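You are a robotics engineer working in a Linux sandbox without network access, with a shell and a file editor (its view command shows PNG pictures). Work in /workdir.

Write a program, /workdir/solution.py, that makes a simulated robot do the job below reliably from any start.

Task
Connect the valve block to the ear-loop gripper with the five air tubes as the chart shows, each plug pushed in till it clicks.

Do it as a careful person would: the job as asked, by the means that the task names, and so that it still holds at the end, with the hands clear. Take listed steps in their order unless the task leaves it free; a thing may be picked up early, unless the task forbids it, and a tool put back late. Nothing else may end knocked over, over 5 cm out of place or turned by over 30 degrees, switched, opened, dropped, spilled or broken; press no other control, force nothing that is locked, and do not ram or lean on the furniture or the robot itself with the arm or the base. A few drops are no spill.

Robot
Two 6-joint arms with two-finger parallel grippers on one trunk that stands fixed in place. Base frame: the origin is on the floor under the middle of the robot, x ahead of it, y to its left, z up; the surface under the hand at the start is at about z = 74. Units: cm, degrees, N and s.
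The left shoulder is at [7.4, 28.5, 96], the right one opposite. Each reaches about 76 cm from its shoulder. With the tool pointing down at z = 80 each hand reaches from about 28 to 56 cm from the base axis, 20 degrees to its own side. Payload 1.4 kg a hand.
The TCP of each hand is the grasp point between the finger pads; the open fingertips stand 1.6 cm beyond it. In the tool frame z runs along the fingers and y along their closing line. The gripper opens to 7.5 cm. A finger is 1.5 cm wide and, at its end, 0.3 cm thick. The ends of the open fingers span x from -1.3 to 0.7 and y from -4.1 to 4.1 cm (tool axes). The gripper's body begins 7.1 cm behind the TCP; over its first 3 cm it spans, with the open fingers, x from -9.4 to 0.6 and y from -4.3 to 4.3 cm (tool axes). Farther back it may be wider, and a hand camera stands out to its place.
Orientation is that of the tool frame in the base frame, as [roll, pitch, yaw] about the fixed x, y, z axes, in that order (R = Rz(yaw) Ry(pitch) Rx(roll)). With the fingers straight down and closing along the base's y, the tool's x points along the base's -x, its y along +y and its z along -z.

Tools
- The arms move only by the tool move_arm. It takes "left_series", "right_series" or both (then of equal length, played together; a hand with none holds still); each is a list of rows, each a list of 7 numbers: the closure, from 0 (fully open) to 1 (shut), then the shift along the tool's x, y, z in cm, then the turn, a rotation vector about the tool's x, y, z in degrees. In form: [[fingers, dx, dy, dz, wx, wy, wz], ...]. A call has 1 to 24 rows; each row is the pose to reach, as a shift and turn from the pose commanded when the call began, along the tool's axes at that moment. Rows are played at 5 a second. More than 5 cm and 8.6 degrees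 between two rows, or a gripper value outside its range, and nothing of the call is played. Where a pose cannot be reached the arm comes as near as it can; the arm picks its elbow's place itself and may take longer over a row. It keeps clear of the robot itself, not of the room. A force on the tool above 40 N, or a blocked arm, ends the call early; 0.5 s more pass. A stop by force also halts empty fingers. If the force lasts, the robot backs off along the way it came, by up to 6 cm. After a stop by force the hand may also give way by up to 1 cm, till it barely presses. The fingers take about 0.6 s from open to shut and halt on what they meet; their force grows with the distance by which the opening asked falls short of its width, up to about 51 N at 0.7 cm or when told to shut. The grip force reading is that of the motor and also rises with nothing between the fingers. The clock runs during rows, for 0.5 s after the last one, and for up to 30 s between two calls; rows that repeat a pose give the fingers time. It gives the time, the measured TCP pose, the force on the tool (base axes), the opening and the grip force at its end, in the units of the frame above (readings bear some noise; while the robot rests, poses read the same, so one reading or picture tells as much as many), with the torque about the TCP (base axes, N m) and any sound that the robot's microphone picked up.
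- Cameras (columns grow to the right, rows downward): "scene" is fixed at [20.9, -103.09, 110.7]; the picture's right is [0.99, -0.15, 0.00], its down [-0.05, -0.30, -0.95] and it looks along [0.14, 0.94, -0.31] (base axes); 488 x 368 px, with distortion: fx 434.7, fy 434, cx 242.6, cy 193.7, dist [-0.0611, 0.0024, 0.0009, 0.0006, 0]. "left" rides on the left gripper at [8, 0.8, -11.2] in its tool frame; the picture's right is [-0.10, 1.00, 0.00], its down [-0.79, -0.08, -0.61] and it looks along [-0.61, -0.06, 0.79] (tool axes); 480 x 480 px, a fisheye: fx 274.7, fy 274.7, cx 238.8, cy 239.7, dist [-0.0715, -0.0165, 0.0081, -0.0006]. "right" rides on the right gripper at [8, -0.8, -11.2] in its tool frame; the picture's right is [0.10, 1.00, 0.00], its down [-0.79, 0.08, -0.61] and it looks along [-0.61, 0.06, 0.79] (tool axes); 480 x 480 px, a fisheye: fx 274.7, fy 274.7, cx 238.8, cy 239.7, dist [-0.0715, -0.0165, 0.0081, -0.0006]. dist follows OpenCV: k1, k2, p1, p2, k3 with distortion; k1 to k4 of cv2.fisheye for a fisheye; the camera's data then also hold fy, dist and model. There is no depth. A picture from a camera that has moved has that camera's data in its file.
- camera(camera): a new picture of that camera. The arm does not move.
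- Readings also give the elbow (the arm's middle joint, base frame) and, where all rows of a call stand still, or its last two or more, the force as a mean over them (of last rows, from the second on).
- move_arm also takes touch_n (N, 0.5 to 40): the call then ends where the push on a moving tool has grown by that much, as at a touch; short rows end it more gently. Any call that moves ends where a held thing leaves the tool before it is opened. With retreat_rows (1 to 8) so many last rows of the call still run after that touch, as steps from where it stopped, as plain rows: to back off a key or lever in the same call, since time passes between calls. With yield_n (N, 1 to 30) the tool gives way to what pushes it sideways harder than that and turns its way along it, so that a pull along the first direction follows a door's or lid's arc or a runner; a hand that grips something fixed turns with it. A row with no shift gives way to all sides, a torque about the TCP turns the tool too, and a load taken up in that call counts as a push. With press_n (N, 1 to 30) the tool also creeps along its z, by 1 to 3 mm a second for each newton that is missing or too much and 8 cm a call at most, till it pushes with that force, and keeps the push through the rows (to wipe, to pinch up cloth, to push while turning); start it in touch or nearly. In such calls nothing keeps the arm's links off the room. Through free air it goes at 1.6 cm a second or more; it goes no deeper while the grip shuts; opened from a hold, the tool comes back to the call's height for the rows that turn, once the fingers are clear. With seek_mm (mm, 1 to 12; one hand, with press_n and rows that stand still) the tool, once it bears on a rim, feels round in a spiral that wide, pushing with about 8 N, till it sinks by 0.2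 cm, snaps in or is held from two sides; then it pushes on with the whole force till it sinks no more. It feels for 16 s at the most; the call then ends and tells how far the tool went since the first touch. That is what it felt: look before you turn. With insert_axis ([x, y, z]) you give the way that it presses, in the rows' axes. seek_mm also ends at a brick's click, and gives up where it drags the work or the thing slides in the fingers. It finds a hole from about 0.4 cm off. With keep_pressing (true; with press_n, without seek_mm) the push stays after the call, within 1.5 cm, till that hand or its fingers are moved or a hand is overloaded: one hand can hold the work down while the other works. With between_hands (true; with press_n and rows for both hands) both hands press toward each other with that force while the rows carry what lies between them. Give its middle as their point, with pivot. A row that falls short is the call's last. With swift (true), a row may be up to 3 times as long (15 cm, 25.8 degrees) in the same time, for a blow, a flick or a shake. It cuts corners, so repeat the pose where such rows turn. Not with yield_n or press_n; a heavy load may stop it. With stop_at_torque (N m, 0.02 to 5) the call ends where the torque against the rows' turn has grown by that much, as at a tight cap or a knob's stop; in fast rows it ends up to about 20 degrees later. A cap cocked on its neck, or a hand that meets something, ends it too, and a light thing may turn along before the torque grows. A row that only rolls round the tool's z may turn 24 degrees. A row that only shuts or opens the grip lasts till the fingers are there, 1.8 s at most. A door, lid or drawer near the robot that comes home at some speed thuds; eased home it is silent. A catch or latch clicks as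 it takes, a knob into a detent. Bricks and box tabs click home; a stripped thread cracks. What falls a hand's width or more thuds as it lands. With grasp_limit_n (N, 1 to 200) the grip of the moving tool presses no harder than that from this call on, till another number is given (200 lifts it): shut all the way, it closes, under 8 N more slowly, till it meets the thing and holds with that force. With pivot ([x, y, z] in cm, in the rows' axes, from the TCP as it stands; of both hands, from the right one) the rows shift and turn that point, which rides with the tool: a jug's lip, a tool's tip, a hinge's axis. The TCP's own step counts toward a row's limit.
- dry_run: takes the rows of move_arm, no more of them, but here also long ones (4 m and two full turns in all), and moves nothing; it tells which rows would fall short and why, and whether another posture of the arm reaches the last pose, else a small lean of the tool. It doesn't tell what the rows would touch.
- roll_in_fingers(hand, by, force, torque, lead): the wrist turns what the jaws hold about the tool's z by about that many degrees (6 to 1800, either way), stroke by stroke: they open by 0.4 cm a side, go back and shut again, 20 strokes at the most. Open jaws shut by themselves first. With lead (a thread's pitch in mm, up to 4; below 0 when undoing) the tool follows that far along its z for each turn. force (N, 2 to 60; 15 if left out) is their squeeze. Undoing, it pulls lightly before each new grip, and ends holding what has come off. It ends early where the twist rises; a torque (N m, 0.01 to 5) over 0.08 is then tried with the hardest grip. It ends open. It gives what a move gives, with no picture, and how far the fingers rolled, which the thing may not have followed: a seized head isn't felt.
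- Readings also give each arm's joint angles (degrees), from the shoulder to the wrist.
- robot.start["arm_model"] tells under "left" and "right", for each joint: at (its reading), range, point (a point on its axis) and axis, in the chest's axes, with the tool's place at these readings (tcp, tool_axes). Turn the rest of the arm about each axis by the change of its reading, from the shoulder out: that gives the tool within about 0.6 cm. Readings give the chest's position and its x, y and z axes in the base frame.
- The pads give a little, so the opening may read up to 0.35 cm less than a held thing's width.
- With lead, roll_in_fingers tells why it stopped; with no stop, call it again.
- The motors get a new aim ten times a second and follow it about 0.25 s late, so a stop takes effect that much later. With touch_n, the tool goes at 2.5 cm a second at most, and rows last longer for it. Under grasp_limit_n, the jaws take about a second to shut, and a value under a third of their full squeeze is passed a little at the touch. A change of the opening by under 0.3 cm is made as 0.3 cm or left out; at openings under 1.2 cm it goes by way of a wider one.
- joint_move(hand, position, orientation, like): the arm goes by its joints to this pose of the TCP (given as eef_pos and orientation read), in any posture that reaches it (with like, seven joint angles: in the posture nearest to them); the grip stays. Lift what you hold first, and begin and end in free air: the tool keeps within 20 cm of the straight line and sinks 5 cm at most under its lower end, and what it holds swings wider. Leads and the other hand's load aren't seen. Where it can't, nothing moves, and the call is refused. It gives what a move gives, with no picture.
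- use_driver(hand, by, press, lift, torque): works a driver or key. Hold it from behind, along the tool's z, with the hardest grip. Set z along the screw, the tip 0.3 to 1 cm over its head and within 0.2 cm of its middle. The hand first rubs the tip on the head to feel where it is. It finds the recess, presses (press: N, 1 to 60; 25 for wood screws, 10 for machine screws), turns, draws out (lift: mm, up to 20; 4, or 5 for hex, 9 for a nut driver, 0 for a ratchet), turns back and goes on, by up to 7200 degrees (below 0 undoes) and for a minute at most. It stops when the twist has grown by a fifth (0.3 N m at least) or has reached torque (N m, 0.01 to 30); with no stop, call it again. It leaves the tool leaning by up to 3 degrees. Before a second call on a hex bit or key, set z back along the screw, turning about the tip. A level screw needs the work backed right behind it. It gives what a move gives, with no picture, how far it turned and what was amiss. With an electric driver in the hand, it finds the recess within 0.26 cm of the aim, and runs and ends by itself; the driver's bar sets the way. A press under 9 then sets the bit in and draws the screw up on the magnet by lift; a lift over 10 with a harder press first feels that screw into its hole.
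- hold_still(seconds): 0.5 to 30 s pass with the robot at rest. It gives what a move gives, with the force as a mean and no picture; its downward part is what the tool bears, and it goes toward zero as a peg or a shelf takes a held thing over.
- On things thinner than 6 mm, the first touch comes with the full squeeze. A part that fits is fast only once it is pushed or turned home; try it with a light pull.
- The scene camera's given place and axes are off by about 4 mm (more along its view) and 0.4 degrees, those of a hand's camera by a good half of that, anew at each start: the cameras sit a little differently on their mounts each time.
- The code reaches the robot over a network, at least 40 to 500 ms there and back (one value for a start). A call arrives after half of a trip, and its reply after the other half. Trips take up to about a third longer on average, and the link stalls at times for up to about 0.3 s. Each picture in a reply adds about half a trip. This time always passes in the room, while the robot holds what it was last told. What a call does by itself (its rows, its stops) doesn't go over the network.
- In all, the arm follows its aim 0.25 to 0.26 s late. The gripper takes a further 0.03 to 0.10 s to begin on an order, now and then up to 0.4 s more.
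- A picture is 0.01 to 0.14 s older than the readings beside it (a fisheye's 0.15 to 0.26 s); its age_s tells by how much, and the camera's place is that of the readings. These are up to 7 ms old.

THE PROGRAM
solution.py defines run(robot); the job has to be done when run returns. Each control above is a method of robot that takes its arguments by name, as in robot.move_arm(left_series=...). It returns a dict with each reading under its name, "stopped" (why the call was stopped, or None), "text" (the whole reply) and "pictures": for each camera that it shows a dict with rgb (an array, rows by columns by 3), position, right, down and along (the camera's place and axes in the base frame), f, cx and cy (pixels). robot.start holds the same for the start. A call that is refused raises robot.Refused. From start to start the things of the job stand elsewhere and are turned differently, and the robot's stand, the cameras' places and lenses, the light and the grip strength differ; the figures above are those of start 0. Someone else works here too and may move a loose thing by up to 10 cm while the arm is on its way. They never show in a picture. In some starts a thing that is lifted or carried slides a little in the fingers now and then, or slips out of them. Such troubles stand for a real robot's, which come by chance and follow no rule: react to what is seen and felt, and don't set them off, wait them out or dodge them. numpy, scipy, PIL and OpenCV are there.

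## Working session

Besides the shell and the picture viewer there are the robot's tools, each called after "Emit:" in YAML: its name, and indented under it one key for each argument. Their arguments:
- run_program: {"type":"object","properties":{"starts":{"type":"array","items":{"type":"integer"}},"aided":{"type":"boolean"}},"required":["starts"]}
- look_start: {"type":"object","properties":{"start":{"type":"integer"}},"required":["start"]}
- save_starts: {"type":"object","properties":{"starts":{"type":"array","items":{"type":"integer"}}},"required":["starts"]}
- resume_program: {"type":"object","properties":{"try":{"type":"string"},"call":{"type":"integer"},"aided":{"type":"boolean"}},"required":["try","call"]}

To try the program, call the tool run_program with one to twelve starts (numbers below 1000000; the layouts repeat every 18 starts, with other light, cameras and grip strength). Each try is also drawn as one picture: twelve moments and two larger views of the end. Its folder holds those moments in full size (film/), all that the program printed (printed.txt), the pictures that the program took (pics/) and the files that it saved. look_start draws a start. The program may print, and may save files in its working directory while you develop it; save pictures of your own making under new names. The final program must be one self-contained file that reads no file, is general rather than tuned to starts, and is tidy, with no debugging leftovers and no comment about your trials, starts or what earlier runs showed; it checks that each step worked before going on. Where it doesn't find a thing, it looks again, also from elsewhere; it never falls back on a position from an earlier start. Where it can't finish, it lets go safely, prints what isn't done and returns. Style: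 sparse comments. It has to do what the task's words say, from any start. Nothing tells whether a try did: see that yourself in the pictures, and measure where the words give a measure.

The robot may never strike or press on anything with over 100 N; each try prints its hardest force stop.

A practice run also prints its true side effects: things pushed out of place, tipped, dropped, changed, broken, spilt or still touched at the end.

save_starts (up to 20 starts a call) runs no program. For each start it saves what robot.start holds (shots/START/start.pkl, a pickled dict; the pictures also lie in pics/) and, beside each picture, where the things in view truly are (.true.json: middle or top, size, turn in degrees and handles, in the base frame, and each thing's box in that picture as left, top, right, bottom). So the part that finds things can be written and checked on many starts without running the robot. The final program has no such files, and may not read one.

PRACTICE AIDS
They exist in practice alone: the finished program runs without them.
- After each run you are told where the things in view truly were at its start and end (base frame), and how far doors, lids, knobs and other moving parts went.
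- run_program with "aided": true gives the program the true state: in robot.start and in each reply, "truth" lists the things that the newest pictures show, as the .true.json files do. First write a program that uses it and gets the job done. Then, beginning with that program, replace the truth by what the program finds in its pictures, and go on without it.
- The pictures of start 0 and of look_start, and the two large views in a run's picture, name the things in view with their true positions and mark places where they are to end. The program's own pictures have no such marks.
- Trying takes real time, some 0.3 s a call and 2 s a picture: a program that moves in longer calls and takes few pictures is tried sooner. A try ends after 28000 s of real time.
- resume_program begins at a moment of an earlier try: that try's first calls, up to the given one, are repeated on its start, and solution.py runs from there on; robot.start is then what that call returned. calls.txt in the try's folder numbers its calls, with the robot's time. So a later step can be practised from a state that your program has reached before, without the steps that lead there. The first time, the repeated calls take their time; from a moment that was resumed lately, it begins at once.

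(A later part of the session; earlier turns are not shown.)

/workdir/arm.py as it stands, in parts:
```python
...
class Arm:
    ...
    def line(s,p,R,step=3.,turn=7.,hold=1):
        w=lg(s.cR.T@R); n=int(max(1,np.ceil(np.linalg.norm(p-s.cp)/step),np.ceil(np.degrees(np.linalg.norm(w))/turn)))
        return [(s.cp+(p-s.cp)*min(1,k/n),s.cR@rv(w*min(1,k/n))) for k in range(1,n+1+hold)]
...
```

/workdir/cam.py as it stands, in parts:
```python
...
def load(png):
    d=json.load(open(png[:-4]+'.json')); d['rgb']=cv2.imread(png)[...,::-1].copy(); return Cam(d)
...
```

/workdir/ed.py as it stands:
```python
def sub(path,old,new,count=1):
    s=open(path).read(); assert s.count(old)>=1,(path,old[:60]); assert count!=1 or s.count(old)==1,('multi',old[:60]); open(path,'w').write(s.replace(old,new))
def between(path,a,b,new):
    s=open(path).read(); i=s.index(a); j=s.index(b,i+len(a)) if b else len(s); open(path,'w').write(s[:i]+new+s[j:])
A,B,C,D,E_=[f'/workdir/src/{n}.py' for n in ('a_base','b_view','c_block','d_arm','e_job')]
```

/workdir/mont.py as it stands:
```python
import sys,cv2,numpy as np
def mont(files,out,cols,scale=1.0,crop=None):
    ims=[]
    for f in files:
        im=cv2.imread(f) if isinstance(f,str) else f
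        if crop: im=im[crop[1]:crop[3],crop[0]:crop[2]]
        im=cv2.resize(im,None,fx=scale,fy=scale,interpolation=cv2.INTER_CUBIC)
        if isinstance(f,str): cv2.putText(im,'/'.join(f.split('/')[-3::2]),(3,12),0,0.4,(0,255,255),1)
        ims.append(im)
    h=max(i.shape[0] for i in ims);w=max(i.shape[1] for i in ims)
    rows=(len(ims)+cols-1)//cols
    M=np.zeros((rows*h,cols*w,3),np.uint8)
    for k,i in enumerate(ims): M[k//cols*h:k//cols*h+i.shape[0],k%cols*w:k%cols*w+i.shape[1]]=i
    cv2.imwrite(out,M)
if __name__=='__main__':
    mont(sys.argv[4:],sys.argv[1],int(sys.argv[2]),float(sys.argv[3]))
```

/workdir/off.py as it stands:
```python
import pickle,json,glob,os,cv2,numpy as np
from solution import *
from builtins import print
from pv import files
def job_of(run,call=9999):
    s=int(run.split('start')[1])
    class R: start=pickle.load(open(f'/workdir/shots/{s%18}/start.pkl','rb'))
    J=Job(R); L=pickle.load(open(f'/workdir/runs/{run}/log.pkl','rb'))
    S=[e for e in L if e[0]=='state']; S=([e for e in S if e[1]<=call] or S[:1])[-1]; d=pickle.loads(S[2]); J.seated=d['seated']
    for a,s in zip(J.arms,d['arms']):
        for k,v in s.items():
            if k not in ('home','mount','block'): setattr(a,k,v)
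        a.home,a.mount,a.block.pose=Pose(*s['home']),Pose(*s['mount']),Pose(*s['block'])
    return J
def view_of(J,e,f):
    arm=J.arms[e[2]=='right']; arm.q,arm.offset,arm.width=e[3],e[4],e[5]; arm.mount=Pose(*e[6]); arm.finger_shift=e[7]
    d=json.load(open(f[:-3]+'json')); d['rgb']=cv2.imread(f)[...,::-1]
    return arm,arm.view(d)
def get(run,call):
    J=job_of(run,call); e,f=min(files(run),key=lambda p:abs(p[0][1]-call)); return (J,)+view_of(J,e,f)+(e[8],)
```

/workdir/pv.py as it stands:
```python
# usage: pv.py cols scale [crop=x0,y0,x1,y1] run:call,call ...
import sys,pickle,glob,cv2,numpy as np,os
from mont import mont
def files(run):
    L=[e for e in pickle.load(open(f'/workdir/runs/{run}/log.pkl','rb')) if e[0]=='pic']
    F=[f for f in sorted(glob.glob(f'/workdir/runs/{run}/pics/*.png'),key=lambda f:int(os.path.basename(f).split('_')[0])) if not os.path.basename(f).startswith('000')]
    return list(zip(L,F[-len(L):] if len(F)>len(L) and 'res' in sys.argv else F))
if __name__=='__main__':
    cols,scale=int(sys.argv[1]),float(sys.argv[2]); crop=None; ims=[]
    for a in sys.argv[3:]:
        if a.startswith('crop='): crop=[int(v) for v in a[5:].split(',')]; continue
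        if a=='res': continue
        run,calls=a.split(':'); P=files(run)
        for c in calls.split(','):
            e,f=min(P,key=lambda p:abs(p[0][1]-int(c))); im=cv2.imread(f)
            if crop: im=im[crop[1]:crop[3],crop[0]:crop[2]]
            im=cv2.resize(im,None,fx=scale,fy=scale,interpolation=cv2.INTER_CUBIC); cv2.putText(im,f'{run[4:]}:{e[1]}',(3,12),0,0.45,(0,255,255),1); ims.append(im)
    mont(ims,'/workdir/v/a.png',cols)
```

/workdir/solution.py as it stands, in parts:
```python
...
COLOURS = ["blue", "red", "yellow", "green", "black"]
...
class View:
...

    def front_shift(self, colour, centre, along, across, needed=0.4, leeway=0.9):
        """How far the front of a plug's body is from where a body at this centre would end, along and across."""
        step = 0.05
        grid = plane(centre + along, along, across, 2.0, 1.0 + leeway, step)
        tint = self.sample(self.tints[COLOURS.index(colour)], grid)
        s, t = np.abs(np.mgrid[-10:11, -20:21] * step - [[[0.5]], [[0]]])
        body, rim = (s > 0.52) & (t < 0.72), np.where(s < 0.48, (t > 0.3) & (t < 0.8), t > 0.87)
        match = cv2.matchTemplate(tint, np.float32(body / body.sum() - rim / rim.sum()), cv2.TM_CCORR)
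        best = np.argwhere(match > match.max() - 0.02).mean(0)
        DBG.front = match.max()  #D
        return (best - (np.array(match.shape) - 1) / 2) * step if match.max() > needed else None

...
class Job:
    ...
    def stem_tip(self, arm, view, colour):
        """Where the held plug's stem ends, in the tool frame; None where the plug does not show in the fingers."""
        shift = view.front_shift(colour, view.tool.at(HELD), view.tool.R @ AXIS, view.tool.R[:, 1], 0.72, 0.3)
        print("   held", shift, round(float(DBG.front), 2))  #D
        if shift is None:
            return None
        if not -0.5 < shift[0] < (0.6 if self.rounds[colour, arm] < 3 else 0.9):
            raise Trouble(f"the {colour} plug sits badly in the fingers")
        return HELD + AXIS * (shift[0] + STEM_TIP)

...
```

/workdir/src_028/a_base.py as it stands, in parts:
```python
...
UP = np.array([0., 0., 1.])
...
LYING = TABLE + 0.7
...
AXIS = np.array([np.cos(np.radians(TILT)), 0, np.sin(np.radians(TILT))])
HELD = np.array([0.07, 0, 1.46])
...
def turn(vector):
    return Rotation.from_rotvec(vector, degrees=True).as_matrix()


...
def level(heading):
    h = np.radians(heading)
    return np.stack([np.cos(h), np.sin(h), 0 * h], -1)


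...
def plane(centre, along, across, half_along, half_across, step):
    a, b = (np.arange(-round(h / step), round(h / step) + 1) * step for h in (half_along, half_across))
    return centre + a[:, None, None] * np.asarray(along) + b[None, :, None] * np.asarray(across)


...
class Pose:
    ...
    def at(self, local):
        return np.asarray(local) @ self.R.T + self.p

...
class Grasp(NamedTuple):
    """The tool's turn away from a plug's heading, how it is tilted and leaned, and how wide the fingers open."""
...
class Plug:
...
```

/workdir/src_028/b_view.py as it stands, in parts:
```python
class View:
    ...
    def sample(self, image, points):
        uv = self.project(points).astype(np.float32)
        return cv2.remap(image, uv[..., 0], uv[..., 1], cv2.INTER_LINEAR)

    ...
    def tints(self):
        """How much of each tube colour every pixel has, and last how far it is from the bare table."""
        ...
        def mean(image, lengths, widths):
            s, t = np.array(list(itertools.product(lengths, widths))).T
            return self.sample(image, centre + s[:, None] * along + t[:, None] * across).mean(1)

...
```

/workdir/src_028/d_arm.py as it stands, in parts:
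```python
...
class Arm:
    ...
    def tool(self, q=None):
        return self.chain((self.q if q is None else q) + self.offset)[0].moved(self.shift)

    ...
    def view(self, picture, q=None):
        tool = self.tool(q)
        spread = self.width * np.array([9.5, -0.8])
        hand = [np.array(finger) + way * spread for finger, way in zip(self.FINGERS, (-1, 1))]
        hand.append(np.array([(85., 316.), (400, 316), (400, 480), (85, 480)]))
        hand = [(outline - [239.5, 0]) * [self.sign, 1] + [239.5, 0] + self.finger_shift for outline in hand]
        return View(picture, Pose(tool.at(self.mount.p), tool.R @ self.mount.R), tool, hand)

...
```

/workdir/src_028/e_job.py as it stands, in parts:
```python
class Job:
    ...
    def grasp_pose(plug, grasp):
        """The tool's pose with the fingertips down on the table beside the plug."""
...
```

```bash
cd /workdir; python3 build.py >/dev/null; cat > t38.py <<'E'
from off import *
import re,sys
from pv import files
def fs(view,tint,centre,along,across,leeway=0.9):
    step=0.05
    grid=plane(centre+along,along,across,2.0,1.0+leeway,step)
    tint=view.sample(tint,grid)
    s,t=np.abs(np.mgrid[-10:11,-20:21]*step-[[[0.5]],[[0]]])
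    body,rim=(s>0.52)&(t<0.72),np.where(s<0.48,(t>0.3)&(t<0.8),t>0.87)
    match=cv2.matchTemplate(tint,np.float32(body/body.sum()-rim/rim.sum()),cv2.TM_CCORR)
    best=np.argwhere(match>match.max()-0.02).mean(0)
    return (best-(np.array(match.shape)-1)/2)*step,match.max()
rows=[]
for run in sorted(os.listdir('runs')):
    if not run.startswith(('027','026','025')): continue
    if not os.path.exists(f'runs/{run}/log.txt'): continue
    F={e[1]:(e,f) for e,f in files(run)}
    colour=None; grasp=None; drag=False
    for l in open(f'runs/{run}/log.txt'):
        m=re.match(r'\[(\d+)\] == (?:stage )?(\w+)',l)
        if m: colour=m[2]; drag=False
        if '   drag' in l: drag=True
        m=re.match(r'\[(\d+)\]\s+choose \w+ \(([^)]*)\)',l)
        if m: grasp=Grasp(*map(float,m[2].split(',')))
        m=re.match(r'\[(\d+)\]\s+glide (\S+) \[([^\]]*)\] (\S+) err \[([^\]]*)\].*true \[[^\]]*\] (\S+)',l)
        if m and colour=='black' and not drag and int(m[1]) in F:
            c=int(m[1]); J=job_of(run,c); arm,view=view_of(J,*F[c])
            sh=np.array(m[3].split(),float); err=np.array(m[5].split(),float)
            R=view.tool.R; h=np.degrees(np.arctan2(*np.cross(UP,R[:,1])[1::-1]))
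            al=level(h); 
            if al@R[:,0]<0: h+=180
            h=h-grasp.swing+180*round(grasp.swing/180)
            axes=turn(UP*h).T[:2]
            pl=Plug('black',np.array([0,0,LYING]),h-180*round(grasp.swing/180),1,None)
            p=view.tool.p-Job.grasp_pose(pl,grasp).p+pl.p; p[2]=LYING; p=p+(err-sh)@axes
            a,ma=fs(view,view.tints[4],p,*axes); b,mb=fs(view,view.tints[4]*view.open_part,p,*axes)
            rows.append((run,c,grasp,sh,a,ma,b,mb))
            if np.abs(a-b).max()>0.15 or mb<0.5: print(run,c,tuple(grasp),m[2],sh,a.round(2),round(float(ma),2),'|',b.round(2),round(float(mb),2))
print(len(rows))
E
python3 t38.py
```

```text
026_start114 289 (0.0, 35.0, 0.0, 3.7) 1.5 [ 0.09 -0.1 ] [1.5  0.55] 0.44 | [1.5  0.55] 0.44
027_start126 335 (0.0, -18.0, 0.0, 2.7) -0.3 [ 0.34 -0.88] [ 0.34 -0.88] 0.56 | [0.32 0.41] 0.43
027_start126 337 (0.0, -18.0, 0.0, 2.7) -0.3 [0.25 0.9 ] [0.28 0.9 ] 0.64 | [0.02 0.28] 0.46
027_start126 339 (0.0, -18.0, 0.0, 2.7) -0.3 [ 0.35 -0.9 ] [ 0.35 -0.9 ] 0.62 | [-0.   -0.75] 0.42
027_start126 341 (0.0, -18.0, 0.0, 2.7) -0.3 [0.12 0.9 ] [0.1 0.9] 0.52 | [-0.26  0.63] 0.41
027_start126 343 (0.0, -18.0, 0.0, 2.7) -0.3 [-0.03 -0.9 ] [-0.02 -0.9 ] 0.62 | [-0.7  -0.41] 0.47
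027_start126 345 (0.0, -18.0, 0.0, 2.7) -0.3 [0.35 0.9 ] [0.35 0.9 ] 0.53 | [-0.81  0.64] 0.42
027_start126 357 (0.0, -18.0, 0.0, 2.7) -0.3 [0.28 0.88] [0.29 0.87] 0.59 | [ 0.31 -0.03] 0.5
027_start126 359 (0.0, -18.0, 0.0, 2.7) -0.3 [ 0.34 -0.87] [ 0.32 -0.88] 0.59 | [ 0.34 -0.35] 0.53
027_start126 361 (0.0, -18.0, 0.0, 2.7) -0.55 [0.18 0.85] [0.18 0.84] 0.59 | [0.06 0.28] 0.37
027_start126 363 (0.0, -18.0, 0.0, 2.7) -0.55 [ 0.12 -0.9 ] [ 0.12 -0.9 ] 0.61 | [-0.47 -0.58] 0.45
027_start126 365 (0.0, -18.0, 0.0, 2.7) -0.55 [0.3 0.9] [0.3 0.9] 0.41 | [-0.79  0.63] 0.38
027_start126 367 (0.0, -18.0, 0.0, 2.7) -0.55 [ 0.23 -0.88] [ 0.22 -0.9 ] 0.56 | [-0.22 -0.59] 0.42
027_start126 576 (0.0, 18.0, 0.0, 2.7) -0.4 [0.08 0.  ] [0.08 0.  ] 0.72 | [-0.11 -0.48] 0.76
027_start127 316 (180.0, 18.0, 0.0, 2.7) -0.35 [-0.01 -0.  ] [-0.02 -0.01] 0.67 | [-0.08 -0.39] 0.77
027_start138 432 (0.0, 0.0, 0.0, 2.7) -0.3 [0.16 0.86] [0.16 0.86] 0.63 | [-0.02 -0.5 ] 0.63
027_start138 434 (0.0, 0.0, 0.0, 2.7) -0.3 [ 0.23 -0.88] [ 0.23 -0.88] 0.65 | [ 0.16 -0.45] 0.63
027_start138 436 (0.0, 0.0, 0.0, 2.7) -0.3 [0.25 0.87] [0.24 0.88] 0.58 | [ 0.17 -0.46] 0.55
027_start138 438 (0.0, 0.0, 0.0, 2.7) -0.3 [ 0.3 -0.9] [ 0.3 -0.9] 0.6 | [ 0.08 -0.46] 0.47
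027_start138 440 (0.0, 0.0, 0.0, 2.7) -0.3 [0.05 0.9 ] [0.05 0.9 ] 0.55 | [-0.12 -0.45] 0.56
027_start138 442 (0.0, 0.0, 0.0, 2.7) -0.3 [ 0.2 -0.9] [ 0.2 -0.9] 0.55 | [-0.1  -0.68] 0.41
027_start138 454 (0.0, 0.0, 0.0, 2.7) -0.3 [0.09 0.43] [0.08 0.48] 0.64 | [ 0.04 -0.43] 0.67
027_start139 441 (0.0, 0.0, 0.0, 2.7) -0.35 [0.26 0.11] [0.26 0.28] 0.62 | [ 0.16 -0.1 ] 0.63
027_start139 471 (0.0, 0.0, 0.0, 2.7) -0.35 [ 0.11 -0.86] [ 0.11 -0.86] 0.72 | [ 0.05 -0.15] 0.61
027_start139 473 (0.0, 0.0, 0.0, 2.7) -0.35 [0.18 0.9 ] [0.18 0.9 ] 0.57 | [-0.06  0.27] 0.61
027_start139 475 (0.0, 0.0, 0.0, 2.7) -0.35 [-0.03 -0.9 ] [-0.02 -0.9 ] 0.65 | [-0.12 -0.01] 0.57
027_start139 477 (0.0, 0.0, 0.0, 2.7) -0.35 [0.08 0.9 ] [0.1 0.9] 0.62 | [-0.11  0.24] 0.63
027_start139 479 (0.0, 0.0, 0.0, 2.7) -0.35 [-0.03 -0.9 ] [-0.02 -0.89] 0.63 | [-0.15 -0.38] 0.59
027_start139 481 (0.0, 0.0, 0.0, 2.7) -0.35 [0.08 0.9 ] [0.08 0.9 ] 0.63 | [-0.14  0.22] 0.65
027_start139 493 (0.0, 0.0, 0.0, 2.7) -0.35 [ 0.19 -0.84] [ 0.17 -0.84] 0.71 | [0.15 0.07] 0.65
027_start139 495 (0.0, 0.0, 0.0, 2.7) -0.35 [0.15 0.9 ] [0.15 0.9 ] 0.65 | [-0.01  0.35] 0.7
027_start139 497 (0.0, 0.0, 0.0, 2.7) -0.35 [ 0.15 -0.9 ] [ 0.15 -0.9 ] 0.62 | [0.08 0.03] 0.53
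027_start139 499 (0.0, 0.0, 0.0, 2.7) -0.35 [0.12 0.9 ] [0.12 0.9 ] 0.63 | [-0.13  0.22] 0.55
027_start139 501 (0.0, 0.0, 0.0, 2.7) -0.35 [ 0.03 -0.9 ] [ 0.02 -0.9 ] 0.58 | [-0.15 -0.39] 0.54
027_start139 503 (0.0, 0.0, 0.0, 2.7) -0.35 [0.2 0.9] [0.2 0.9] 0.57 | [-0.23  0.17] 0.48
027_start142 58 (0.0, 18.0, 0.0, 2.7) -0.5 [ 0.05 -0.03] [ 0.05 -0.03] 0.6 | [-0.06  0.46] 0.65
127
```

```bash
cd /workdir; cat >> t38.py <<'E'
pickle.dump(1,open('/dev/null','wb'))
E
python3 - <<'E'
s=open('/workdir/t38.py').read()
s=s.replace("rows.append((run,c,grasp,sh,a,ma,b,mb))","""rows.append((run,c,grasp,sh,a,ma,b,mb)); g=plane(p+axes[0],*axes,2.6,2.4,0.05); G.append((run,c,tuple(grasp),view.sample(view.rgb,g),view.sample(view.tints[4],g),view.sample(view.open_part,g),sh))""").replace("rows=[]","rows=[];G=[]").replace("pickle.dump(1,open('/dev/null','wb'))","pickle.dump(G,open('t38.pkl','wb'))")
open('/workdir/t38.py','w').write(s)
E
python3 t38.py >/dev/null && python3 - <<'E'
import pickle,cv2,numpy as np
G=pickle.load(open('/workdir/t38.pkl','rb'))
want=[('126',335),('126',337),('126',339),('126',357),('126',576),('127',316),('138',432),('138',434),('139',471),('139',473),('139',475),('142',58)]
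T=[]
for s,c in want:
    g=[g for g in G if g[0]=='027_start'+s and g[1]==c][0]
    rgb=np.clip(g[3][::-1,::-1,::-1]*1.3,0,255).astype(np.uint8); t=np.dstack([g[4][::-1,::-1]*255]*3); t[...,0]*=g[5][::-1,::-1]
    im=cv2.resize(np.vstack([rgb,t.astype(np.uint8)]),None,fx=2.4,fy=2.0); cv2.putText(im,f'{s}:{c}',(2,14),0,0.5,(0,255,255)); T.append(im)
cv2.imwrite('/workdir/v/a.png',np.vstack([np.hstack(T[:6]),np.hstack(T[6:])]))
E
```

```text
(no output)
```

View /workdir/v/a.png

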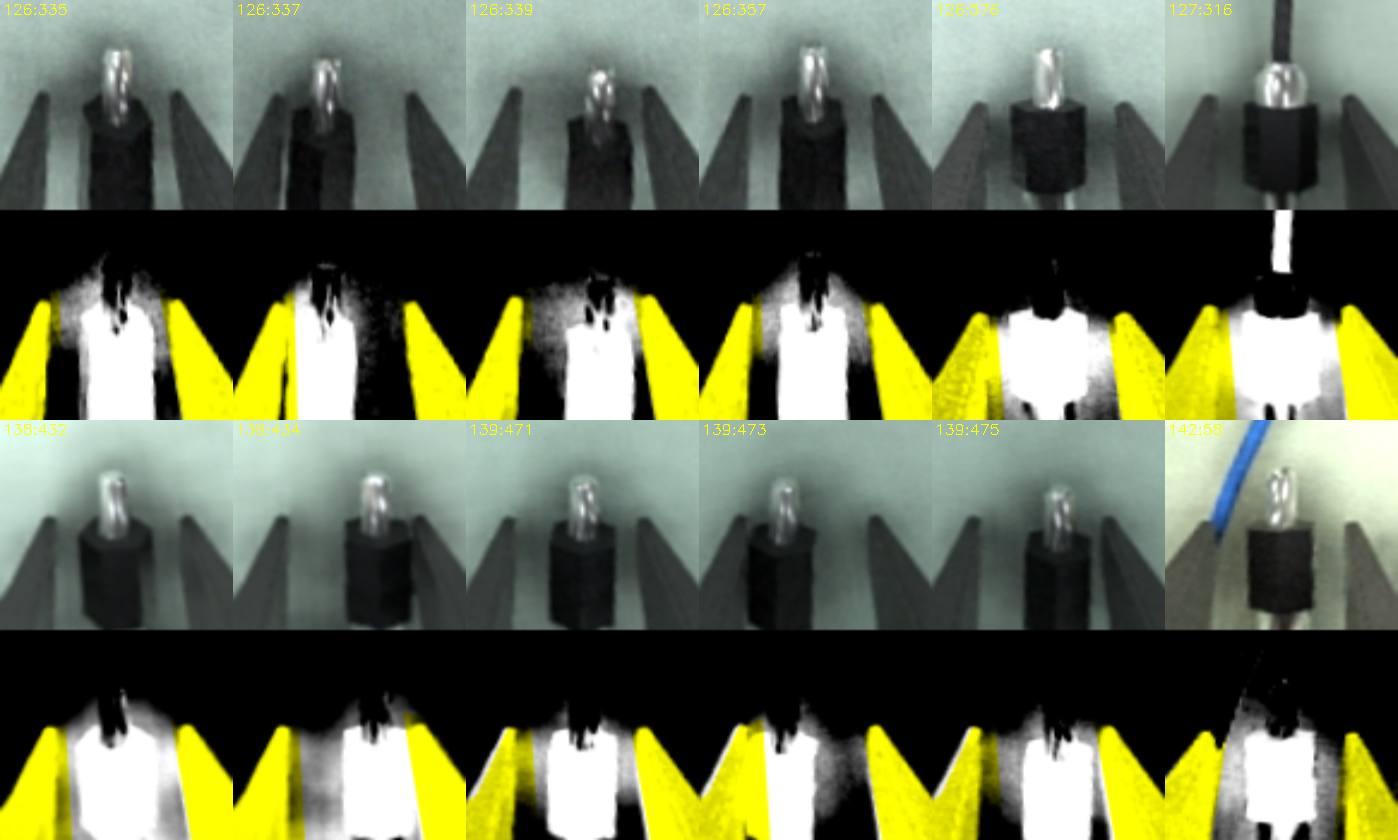

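```bash
cd /workdir; cat > t39.py <<'E'
import pickle,cv2,numpy as np
np.set_printoptions(precision=2,suppress=True)
G=pickle.load(open('/workdir/t38.pkl','rb'))
def m(tint):
    step=0.05
    s,t=np.abs(np.mgrid[-10:11,-20:21]*step-[[[0.5]],[[0]]])
    body,rim=(s>0.52)&(t<0.72),np.where(s<0.48,(t>0.3)&(t<0.8),t>0.87)
    match=cv2.matchTemplate(np.float32(tint),np.float32(body/body.sum()-rim/rim.sum()),cv2.TM_CCORR)
    best=np.argwhere(match>match.max()-0.02).mean(0)
    return (best-(np.array(match.shape)-1)/2)*step,match.max()
R=[];T=[]
for run,c,g,rgb,t,op,sh in G:
    rgb,t=rgb[12:-12,10:-10],t[12:-12,10:-10]
    grey=rgb.mean(2); lo,hi=np.percentile(grey,[6,85])
    d=np.clip(1.1-3.2*(grey-lo)/(hi-lo),0,1)
    a,ma=m(t); b,mb=m(t*d); R.append((a-b,ma,mb))
    if np.abs(a-b).max()>0.15 or mb<0.55:
        print(run,c,g,a,round(float(ma),2),'|',b,round(float(mb),2))
        im=cv2.resize(np.clip(rgb[::-1,::-1,::-1]*1.3,0,255).astype(np.uint8),None,fx=2,fy=2); h,w=im.shape[:2]
        for v,col in((a,(0,0,255)),(b,(0,255,0))):
            y,x=int(h/2-v[0]*40),int(w/2-v[1]*40); cv2.line(im,(x-29,y),(x+29,y),col); cv2.line(im,(x,y),(x,y+20),col)
        cv2.putText(im,f'{run[-3:]}:{c}',(2,14),0,0.5,(0,255,255)); T.append(im)
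D=np.array([r[0] for r in R]); print(np.median(D,0),np.percentile([r[1] for r in R],[1,10,50]),np.percentile([r[2] for r in R],[1,10,50]))
T+=[T[0]*0]*(-len(T)%10)
cv2.imwrite('/workdir/v/a.png',np.vstack([np.hstack(T[i:i+10]) for i in range(0,len(T),10)]))
E
python3 t39.py | tail -50 | cut -c1-110
```

```text
026_start114 289 (0.0, 35.0, 0.0, 3.7) [1.5  0.55] 0.44 | [1.5  0.55] 0.45
027_start126 61 (0.0, 18.0, 0.0, 2.7) [0.14 0.4 ] 0.67 | [ 0.03 -0.05] 0.72
027_start126 333 (0.0, -18.0, 0.0, 2.7) [0.5  0.13] 0.71 | [ 0.16 -0.12] 0.56
027_start126 335 (0.0, -18.0, 0.0, 2.7) [ 0.34 -0.88] 0.56 | [ 0.09 -0.  ] 0.51
027_start126 337 (0.0, -18.0, 0.0, 2.7) [0.28 0.9 ] 0.64 | [-0.11  0.66] 0.52
027_start126 339 (0.0, -18.0, 0.0, 2.7) [ 0.35 -0.9 ] 0.62 | [-0.38 -0.25] 0.61
027_start126 341 (0.0, -18.0, 0.0, 2.7) [0.1 0.9] 0.52 | [-0.78  0.54] 0.55
027_start126 343 (0.0, -18.0, 0.0, 2.7) [-0.03 -0.9 ] 0.62 | [-0.8  -0.15] 0.6
027_start126 345 (0.0, -18.0, 0.0, 2.7) [0.35 0.9 ] 0.53 | [-0.87  0.53] 0.6
027_start126 357 (0.0, -18.0, 0.0, 2.7) [0.29 0.87] 0.59 | [0.15 0.07] 0.47
027_start126 359 (0.0, -18.0, 0.0, 2.7) [ 0.33 -0.88] 0.59 | [-0.08 -0.69] 0.51
027_start126 361 (0.0, -18.0, 0.0, 2.7) [0.18 0.84] 0.59 | [-0.74  0.11] 0.45
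027_start126 363 (0.0, -18.0, 0.0, 2.7) [ 0.12 -0.9 ] 0.61 | [-0.54 -0.51] 0.52
027_start126 365 (0.0, -18.0, 0.0, 2.7) [0.3 0.9] 0.41 | [-0.69  0.46] 0.53
027_start126 367 (0.0, -18.0, 0.0, 2.7) [ 0.23 -0.9 ] 0.56 | [-0.89 -0.28] 0.51
027_start126 576 (0.0, 18.0, 0.0, 2.7) [0.08 0.  ] 0.72 | [-0.11 -0.01] 0.82
027_start126 597 (0.0, 35.0, 0.0, 3.7) [ 0.38 -0.84] 0.7 | [ 0.3  -0.39] 0.83
027_start131 45 (0.0, 18.0, 0.0, 2.7) [-0.02 -0.15] 0.63 | [-0.18  0.  ] 0.82
027_start131 391 (0.0, 18.0, 0.0, 2.7) [0.02 0.08] 0.71 | [-0.17  0.09] 0.79
027_start138 325 (0.0, 0.0, 0.0, 2.7) [ 0.19 -0.04] 0.6 | [-0.09 -0.12] 0.59
027_start138 430 (0.0, 0.0, 0.0, 2.7) [ 0.44 -0.14] 0.71 | [0.25 0.02] 0.55
027_start138 432 (0.0, 0.0, 0.0, 2.7) [0.16 0.86] 0.63 | [-0.17 -0.03] 0.57
027_start138 434 (0.0, 0.0, 0.0, 2.7) [ 0.23 -0.88] 0.65 | [-0.21 -0.78] 0.53
027_start138 436 (0.0, 0.0, 0.0, 2.7) [0.24 0.88] 0.58 | [-0.14  0.31] 0.56
027_start138 438 (0.0, 0.0, 0.0, 2.7) [ 0.3 -0.9] 0.6 | [-0.33 -0.65] 0.53
027_start138 440 (0.0, 0.0, 0.0, 2.7) [0.05 0.9 ] 0.55 | [-0.91  0.05] 0.51
027_start138 442 (0.0, 0.0, 0.0, 2.7) [ 0.2 -0.9] 0.55 | [-0.65 -0.69] 0.47
027_start138 454 (0.0, 0.0, 0.0, 2.7) [0.08 0.48] 0.64 | [-0.12 -0.05] 0.58
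027_start139 439 (0.0, 0.0, 0.0, 2.7) [ 0.25 -0.1 ] 0.71 | [0.03 0.05] 0.63
027_start139 441 (0.0, 0.0, 0.0, 2.7) [0.26 0.28] 0.62 | [0.01 0.01] 0.58
027_start139 471 (0.0, 0.0, 0.0, 2.7) [ 0.11 -0.86] 0.72 | [-0.15  0.  ] 0.52
027_start139 473 (0.0, 0.0, 0.0, 2.7) [0.18 0.9 ] 0.57 | [-0.1   0.75] 0.57
027_start139 475 (0.0, 0.0, 0.0, 2.7) [-0.03 -0.9 ] 0.65 | [-0.28 -0.09] 0.54
027_start139 477 (0.0, 0.0, 0.0, 2.7) [0.1 0.9] 0.62 | [-0.21  0.66] 0.63
027_start139 479 (0.0, 0.0, 0.0, 2.7) [-0.02 -0.89] 0.63 | [-0.29 -0.39] 0.56
027_start139 481 (0.0, 0.0, 0.0, 2.7) [0.08 0.9 ] 0.63 | [-0.25  0.62] 0.69
027_start139 493 (0.0, 0.0, 0.0, 2.7) [ 0.17 -0.84] 0.71 | [-0.14  0.12] 0.54
027_start139 495 (0.0, 0.0, 0.0, 2.7) [0.15 0.9 ] 0.65 | [-0.11  0.74] 0.65
027_start139 497 (0.0, 0.0, 0.0, 2.7) [ 0.15 -0.9 ] 0.62 | [-0.25 -0.16] 0.55
027_start139 499 (0.0, 0.0, 0.0, 2.7) [0.12 0.9 ] 0.63 | [-0.35  0.62] 0.63
027_start139 501 (0.0, 0.0, 0.0, 2.7) [ 0.03 -0.9 ] 0.58 | [-0.43 -0.39] 0.55
027_start139 503 (0.0, 0.0, 0.0, 2.7) [0.2 0.9] 0.57 | [-0.48  0.62] 0.63
027_start142 58 (0.0, 18.0, 0.0, 2.7) [ 0.05 -0.03] 0.6 | [-0.14  0.05] 0.81
[0.05 0.  ] [0.46 0.59 0.9 ] [0.45 0.53 0.79]
```

View /workdir/v/a.png

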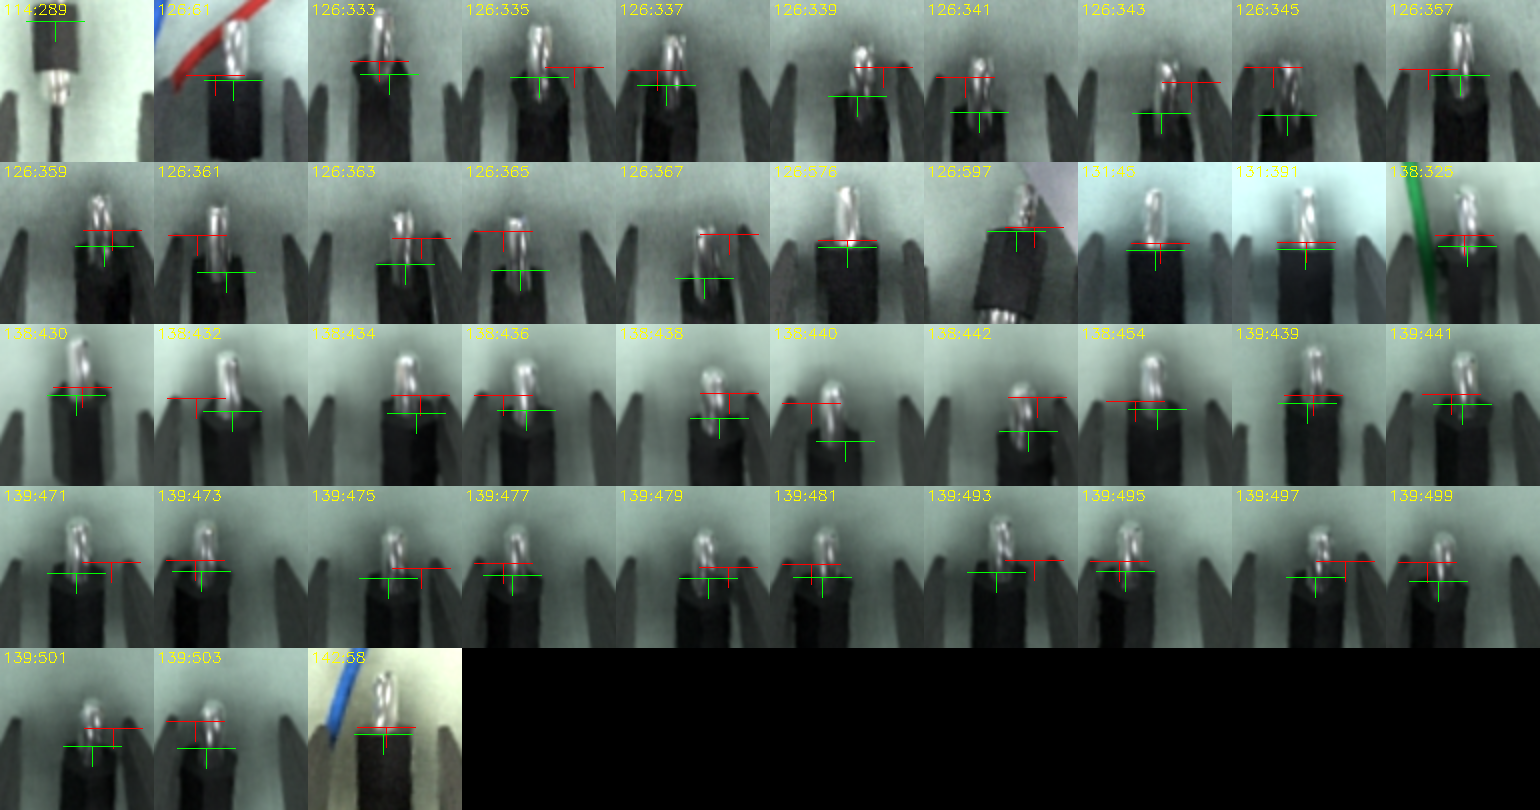

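```bash
cd /workdir; cat > t40.py <<'E'
from off import *
import re
from pv import files
def fs(view,new,centre,along,across,leeway=0.3):
    step=0.05
    grid=plane(centre+along,along,across,2.0,1.0+leeway,step)
    tint=view.sample(view.tints[4],grid)
    if new:
        grey=view.sample(view.grey,grid); lo,hi=np.percentile(grey,[6,85]); tint=tint*np.clip(1.2-3.2*(grey-lo)/(hi-lo),0,1)
    s,t=np.abs(np.mgrid[-10:11,-20:21]*step-[[[0.5]],[[0]]])
    body,rim=(s>0.52)&(t<0.72),np.where(s<0.48,(t>0.3)&(t<0.8),t>0.87)
    match=cv2.matchTemplate(np.float32(tint),np.float32(body/body.sum()-rim/rim.sum()),cv2.TM_CCORR)
    best=np.argwhere(match>match.max()-0.02).mean(0)
    return (best-(np.array(match.shape)-1)/2)*step,match.max()
for run in sorted(os.listdir('runs')):
    if not run.startswith(('027',)): continue
    F={e[1]:(e,f) for e,f in files(run)}
    for l in open(f'runs/{run}/log.txt'):
        m=re.match(r'\[(\d+)\] == (?:stage )?(\w+)',l)
        if m: colour=m[2]
        m=re.match(r'\[(\d+)\]\s+held (.*)',l)
        if m and colour=='black' and int(m[1]) in F and 'back' not in l:
            c=int(m[1]); J=job_of(run,c); arm,view=view_of(J,*F[c])
            a,ma=fs(view,0,view.tool.at(HELD),view.tool.R@AXIS,view.tool.R[:,1]); b,mb=fs(view,1,view.tool.at(HELD),view.tool.R@AXIS,view.tool.R[:,1])
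            print(run[-3:],c,a.round(2),round(float(ma),2),'|',b.round(2),round(float(mb),2))
E
python3 t40.py | paste - - | column -t -s$'\t'
```

```text
bash: column: command not found
```

```bash
cd /workdir; python3 t40.py | paste - -
```

```text
126 79 [ 0.07 -0.02] 0.9 | [ 0.02 -0.02] 0.64	126 82 [ 0.05 -0.05] 0.87 | [0. 0.] 0.81
126 602 [0.53 0.07] 0.96 | [0.52 0.08] 0.79	126 604 [0.49 0.06] 0.6 | [0.51 0.04] 0.64
127 26 [0.05 0.05] 0.89 | [0.   0.05] 0.71	127 28 [0.06 0.1 ] 0.84 | [0.02 0.06] 0.81
127 334 [0.02 0.02] 0.89 | [-0.03 -0.01] 0.63	127 336 [ 0.01 -0.05] 0.72 | [0. 0.] 0.76
128 26 [-0.05  0.  ] 0.85 | [-0.12  0.02] 0.67	128 28 [-0.02  0.02] 0.78 | [-0.08  0.09] 0.81
128 203 [0.1 0. ] 0.99 | [0.07 0.02] 0.87	128 205 [ 0.08 -0.21] 0.67 | [ 0.07 -0.07] 0.65
129 26 [ 0.02 -0.07] 0.91 | [-0.03 -0.06] 0.72	129 28 [-0.01  0.07] 0.73 | [-0.02  0.  ] 0.76
129 226 [-0.25  0.03] 0.8 | [-0.32  0.09] 0.73	129 228 [-0.32  0.23] 0.84 | [-0.32  0.19] 0.84
130 26 [-0.1  -0.08] 0.85 | [-0.19 -0.13] 0.68	130 28 [-0.13 -0.04] 0.84 | [-0.17 -0.04] 0.83
130 230 [-0.07  0.08] 0.91 | [-0.13  0.1 ] 0.73	130 232 [-0.11  0.  ] 0.91 | [-0.15  0.08] 0.85
131 63 [ 0.02 -0.05] 0.9 | [-0.04 -0.06] 0.71	131 65 [-0.02 -0.16] 0.88 | [-0.05 -0.15] 0.83
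131 409 [-0.41 -0.03] 0.84 | [-0.5   0.18] 0.8	131 411 [-0.42  0.28] 0.77 | [-0.47  0.26] 0.81
132 26 [-0.08  0.03] 0.86 | [-0.17 -0.01] 0.68	132 28 [-0.11 -0.04] 0.81 | [-0.15  0.02] 0.82
132 278 [-0.07  0.14] 0.89 | [-0.12  0.14] 0.72	132 280 [-0.11  0.18] 0.83 | [-0.12  0.19] 0.83
133 26 [ 0.11 -0.05] 0.93 | [ 0.07 -0.04] 0.7	133 28 [0.1 0. ] 0.89 | [ 0.08 -0.02] 0.82
133 323 [0.08 0.02] 0.97 | [0.02 0.02] 0.8	133 325 [0.02 0.02] 0.84 | [0.01 0.  ] 0.85
136 26 [0.15 0.  ] 0.92 | [0.12 0.  ] 0.67	136 28 [ 0.13 -0.08] 0.86 | [ 0.1  -0.05] 0.83
136 304 [0.04 0.05] 0.96 | [-0.01  0.05] 0.71	136 306 [-0.03  0.02] 0.92 | [-0.05  0.08] 0.85
138 71 [ 0.08 -0.08] 0.94 | [ 0.02 -0.09] 0.66	138 73 [ 0.   -0.08] 0.9 | [-0.02 -0.09] 0.83
138 472 [-0.08  0.09] 0.86 | [-0.15  0.08] 0.79	138 474 [-0.07  0.18] 0.73 | [-0.1   0.15] 0.75
139 28 [ 0.1  -0.02] 0.93 | [0.07 0.  ] 0.64	139 30 [0.05 0.  ] 0.9 | [ 0.03 -0.04] 0.86
139 541 [-0.08  0.02] 0.94 | [-0.12  0.02] 0.83	139 543 [-0.08  0.06] 0.79 | [-0.1   0.05] 0.84
142 76 [-0.06  0.03] 0.87 | [-0.12  0.01] 0.68	142 79 [-0.09  0.18] 0.73 | [-0.11  0.1 ] 0.83
142 305 [0.12 0.04] 0.98 | [0.08 0.02] 0.88	142 307 [0.08 0.02] 0.77 | [0.08 0.05] 0.79
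```

```bash
cd /workdir; cat > e21.py <<'E'
from ed import *
sub(B,'''    def front_shift(self, colour, centre, along, across, needed=0.4, leeway=0.9):
        """How far the front of a plug's body is from where a body at this centre would end, along and across."""
        step = 0.05
        grid = plane(centre + along, along, across, 2.0, 1.0 + leeway, step)
        tint = self.sample(self.tints[COLOURS.index(colour)], grid)
''','''    def front_shift(self, colour, centre, along, across, held=False):
        """How far the front of a plug's body is from where a body at this centre would end, along and across."""
        step, needed = 0.05, 0.72 if held else 0.4
        grid = plane(centre + along, along, across, 2.0, 1.3 if held else 1.9, step)
        tint = self.sample(self.tints[COLOURS.index(colour)], grid)
        if colour == "black" and not held:
            # The fingers and their shadows are dark too, but less so.
            grey = self.sample(self.grey, grid)
            dark, light = np.percentile(grey, [6, 85])
            tint *= np.clip(1.2 - 3.2 * (grey - dark) / (light - dark + 1), 0, 1)
''')
sub(E_,"view.tool.R[:, 1], 0.72, 0.3)","view.tool.R[:, 1], held=True)")
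E
python3 e21.py; python3 build.py final; awk 'length>120{print FILENAME":"FNR": "length}' src/*.py | grep -v dbg; for f in src/[a-e]_*.py; do awk -v f=$f 'length>120 && !/#D$/{print f":"FNR": "$0}' $f; done; python3 -m pyflakes solution.py 2>&1 | head
```

```text
85515 6434
src/c_block.py:46: 122
src/c_block.py:110: 121
src/d_arm.py:39: 124
src/d_arm.py:122: 121
src/d_arm.py:123: 130
src/d_arm.py:162: 125
src/d_arm.py:216: 149
src/e_job.py:143: 124
src/e_job.py:166: 126
src/e_job.py:218: 125
src/e_job.py:236: 121
src/e_job.py:244: 121
src/e_job.py:246: 195
src/e_job.py:297: 160
src/e_job.py:348: 121
src/e_job.py:349: 125
src/e_job.py:364: 131
src/e_job.py:422: 134
src/e_job.py:651: 128
src/e_job.py:665: 136
src/e_job.py:705: 122
src/c_block.py:46:             grid = plane(np.array([50, view.camera.p[1], BLOCK_TOP]), R @ self.ROWS["top"], R @ self.ACROSS, 16, 30, step)
src/c_block.py:110:                 pixels.append(view.project(pose.at(centre + self.STEP * (row * self.ROWS[face] + column * self.ACROSS))))
src/d_arm.py:39:         self.home = Pose(chest.at(model["tcp"]), Rotation.from_matrix(chest.R @ np.array(model["tool_axes"]).T).as_matrix())
src/d_arm.py:122:         ways = [way for way in ways if np.all((q - way > self.limits[:, 0]) & (q - way < self.limits[:, 1]))] or ways[:1]
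src/d_arm.py:123:         return max(ways, key=lambda way: np.minimum(np.abs(way) / [1, 1.6, 2, 2.5, 2.5, 1.5], 1).sum() - 0.02 * np.abs(way).sum())
src/d_arm.py:162:         return [[self.closure, *map(float, start.local(pose.p)), *map(float, turn_of(start.R.T @ pose.R))] for pose in poses]
src/e_job.py:143:         return [(colour, arm) for arm in self.arms for colour in arm.block.order() if (colour, arm.side) not in self.seated]
src/e_job.py:166:             if outer and outer.score > 0.6 and (min(p.score for p in same) > 0.6 or level(outer.heading)[1] * arm.sign > 0.7):
src/e_job.py:218:             foreign = [(colour, points[(np.linalg.norm(plug.p + points - other.p, axis=1) > 1.5) | (colour != other.colour)])
src/e_job.py:236:             colour, hits = max(((colour, within(points, grasp, back, 1.8, 0, half + 0.5)) for colour, points in foreign),
src/e_job.py:244:         for price, carrier, grasp in sorted(options, key=lambda option: option[0] + rate(option[2]._replace(lean=0))[0]):
src/e_job.py:348:                 if all(not self.plugs_under_hand(place, grasp) and self.feasible(arm, place, grasp) for place in places):
src/e_job.py:364:                 and all(np.linalg.norm(goal - p) - np.linalg.norm(spot.p - p) < 3 + np.linalg.norm(spot.p - p) / 8 for p in ports))
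src/e_job.py:651:         way = ([0.9, 0.6, 2.5], [1.0, 0.6, -0.1], [-2, 0.7, -0.1], [-4.5, 1.5, -0.1], [-6, 2.5, -1.2], [-6, 2.5, 4], [-1, 0, 4])
python3.13: No module named pyflakes
```

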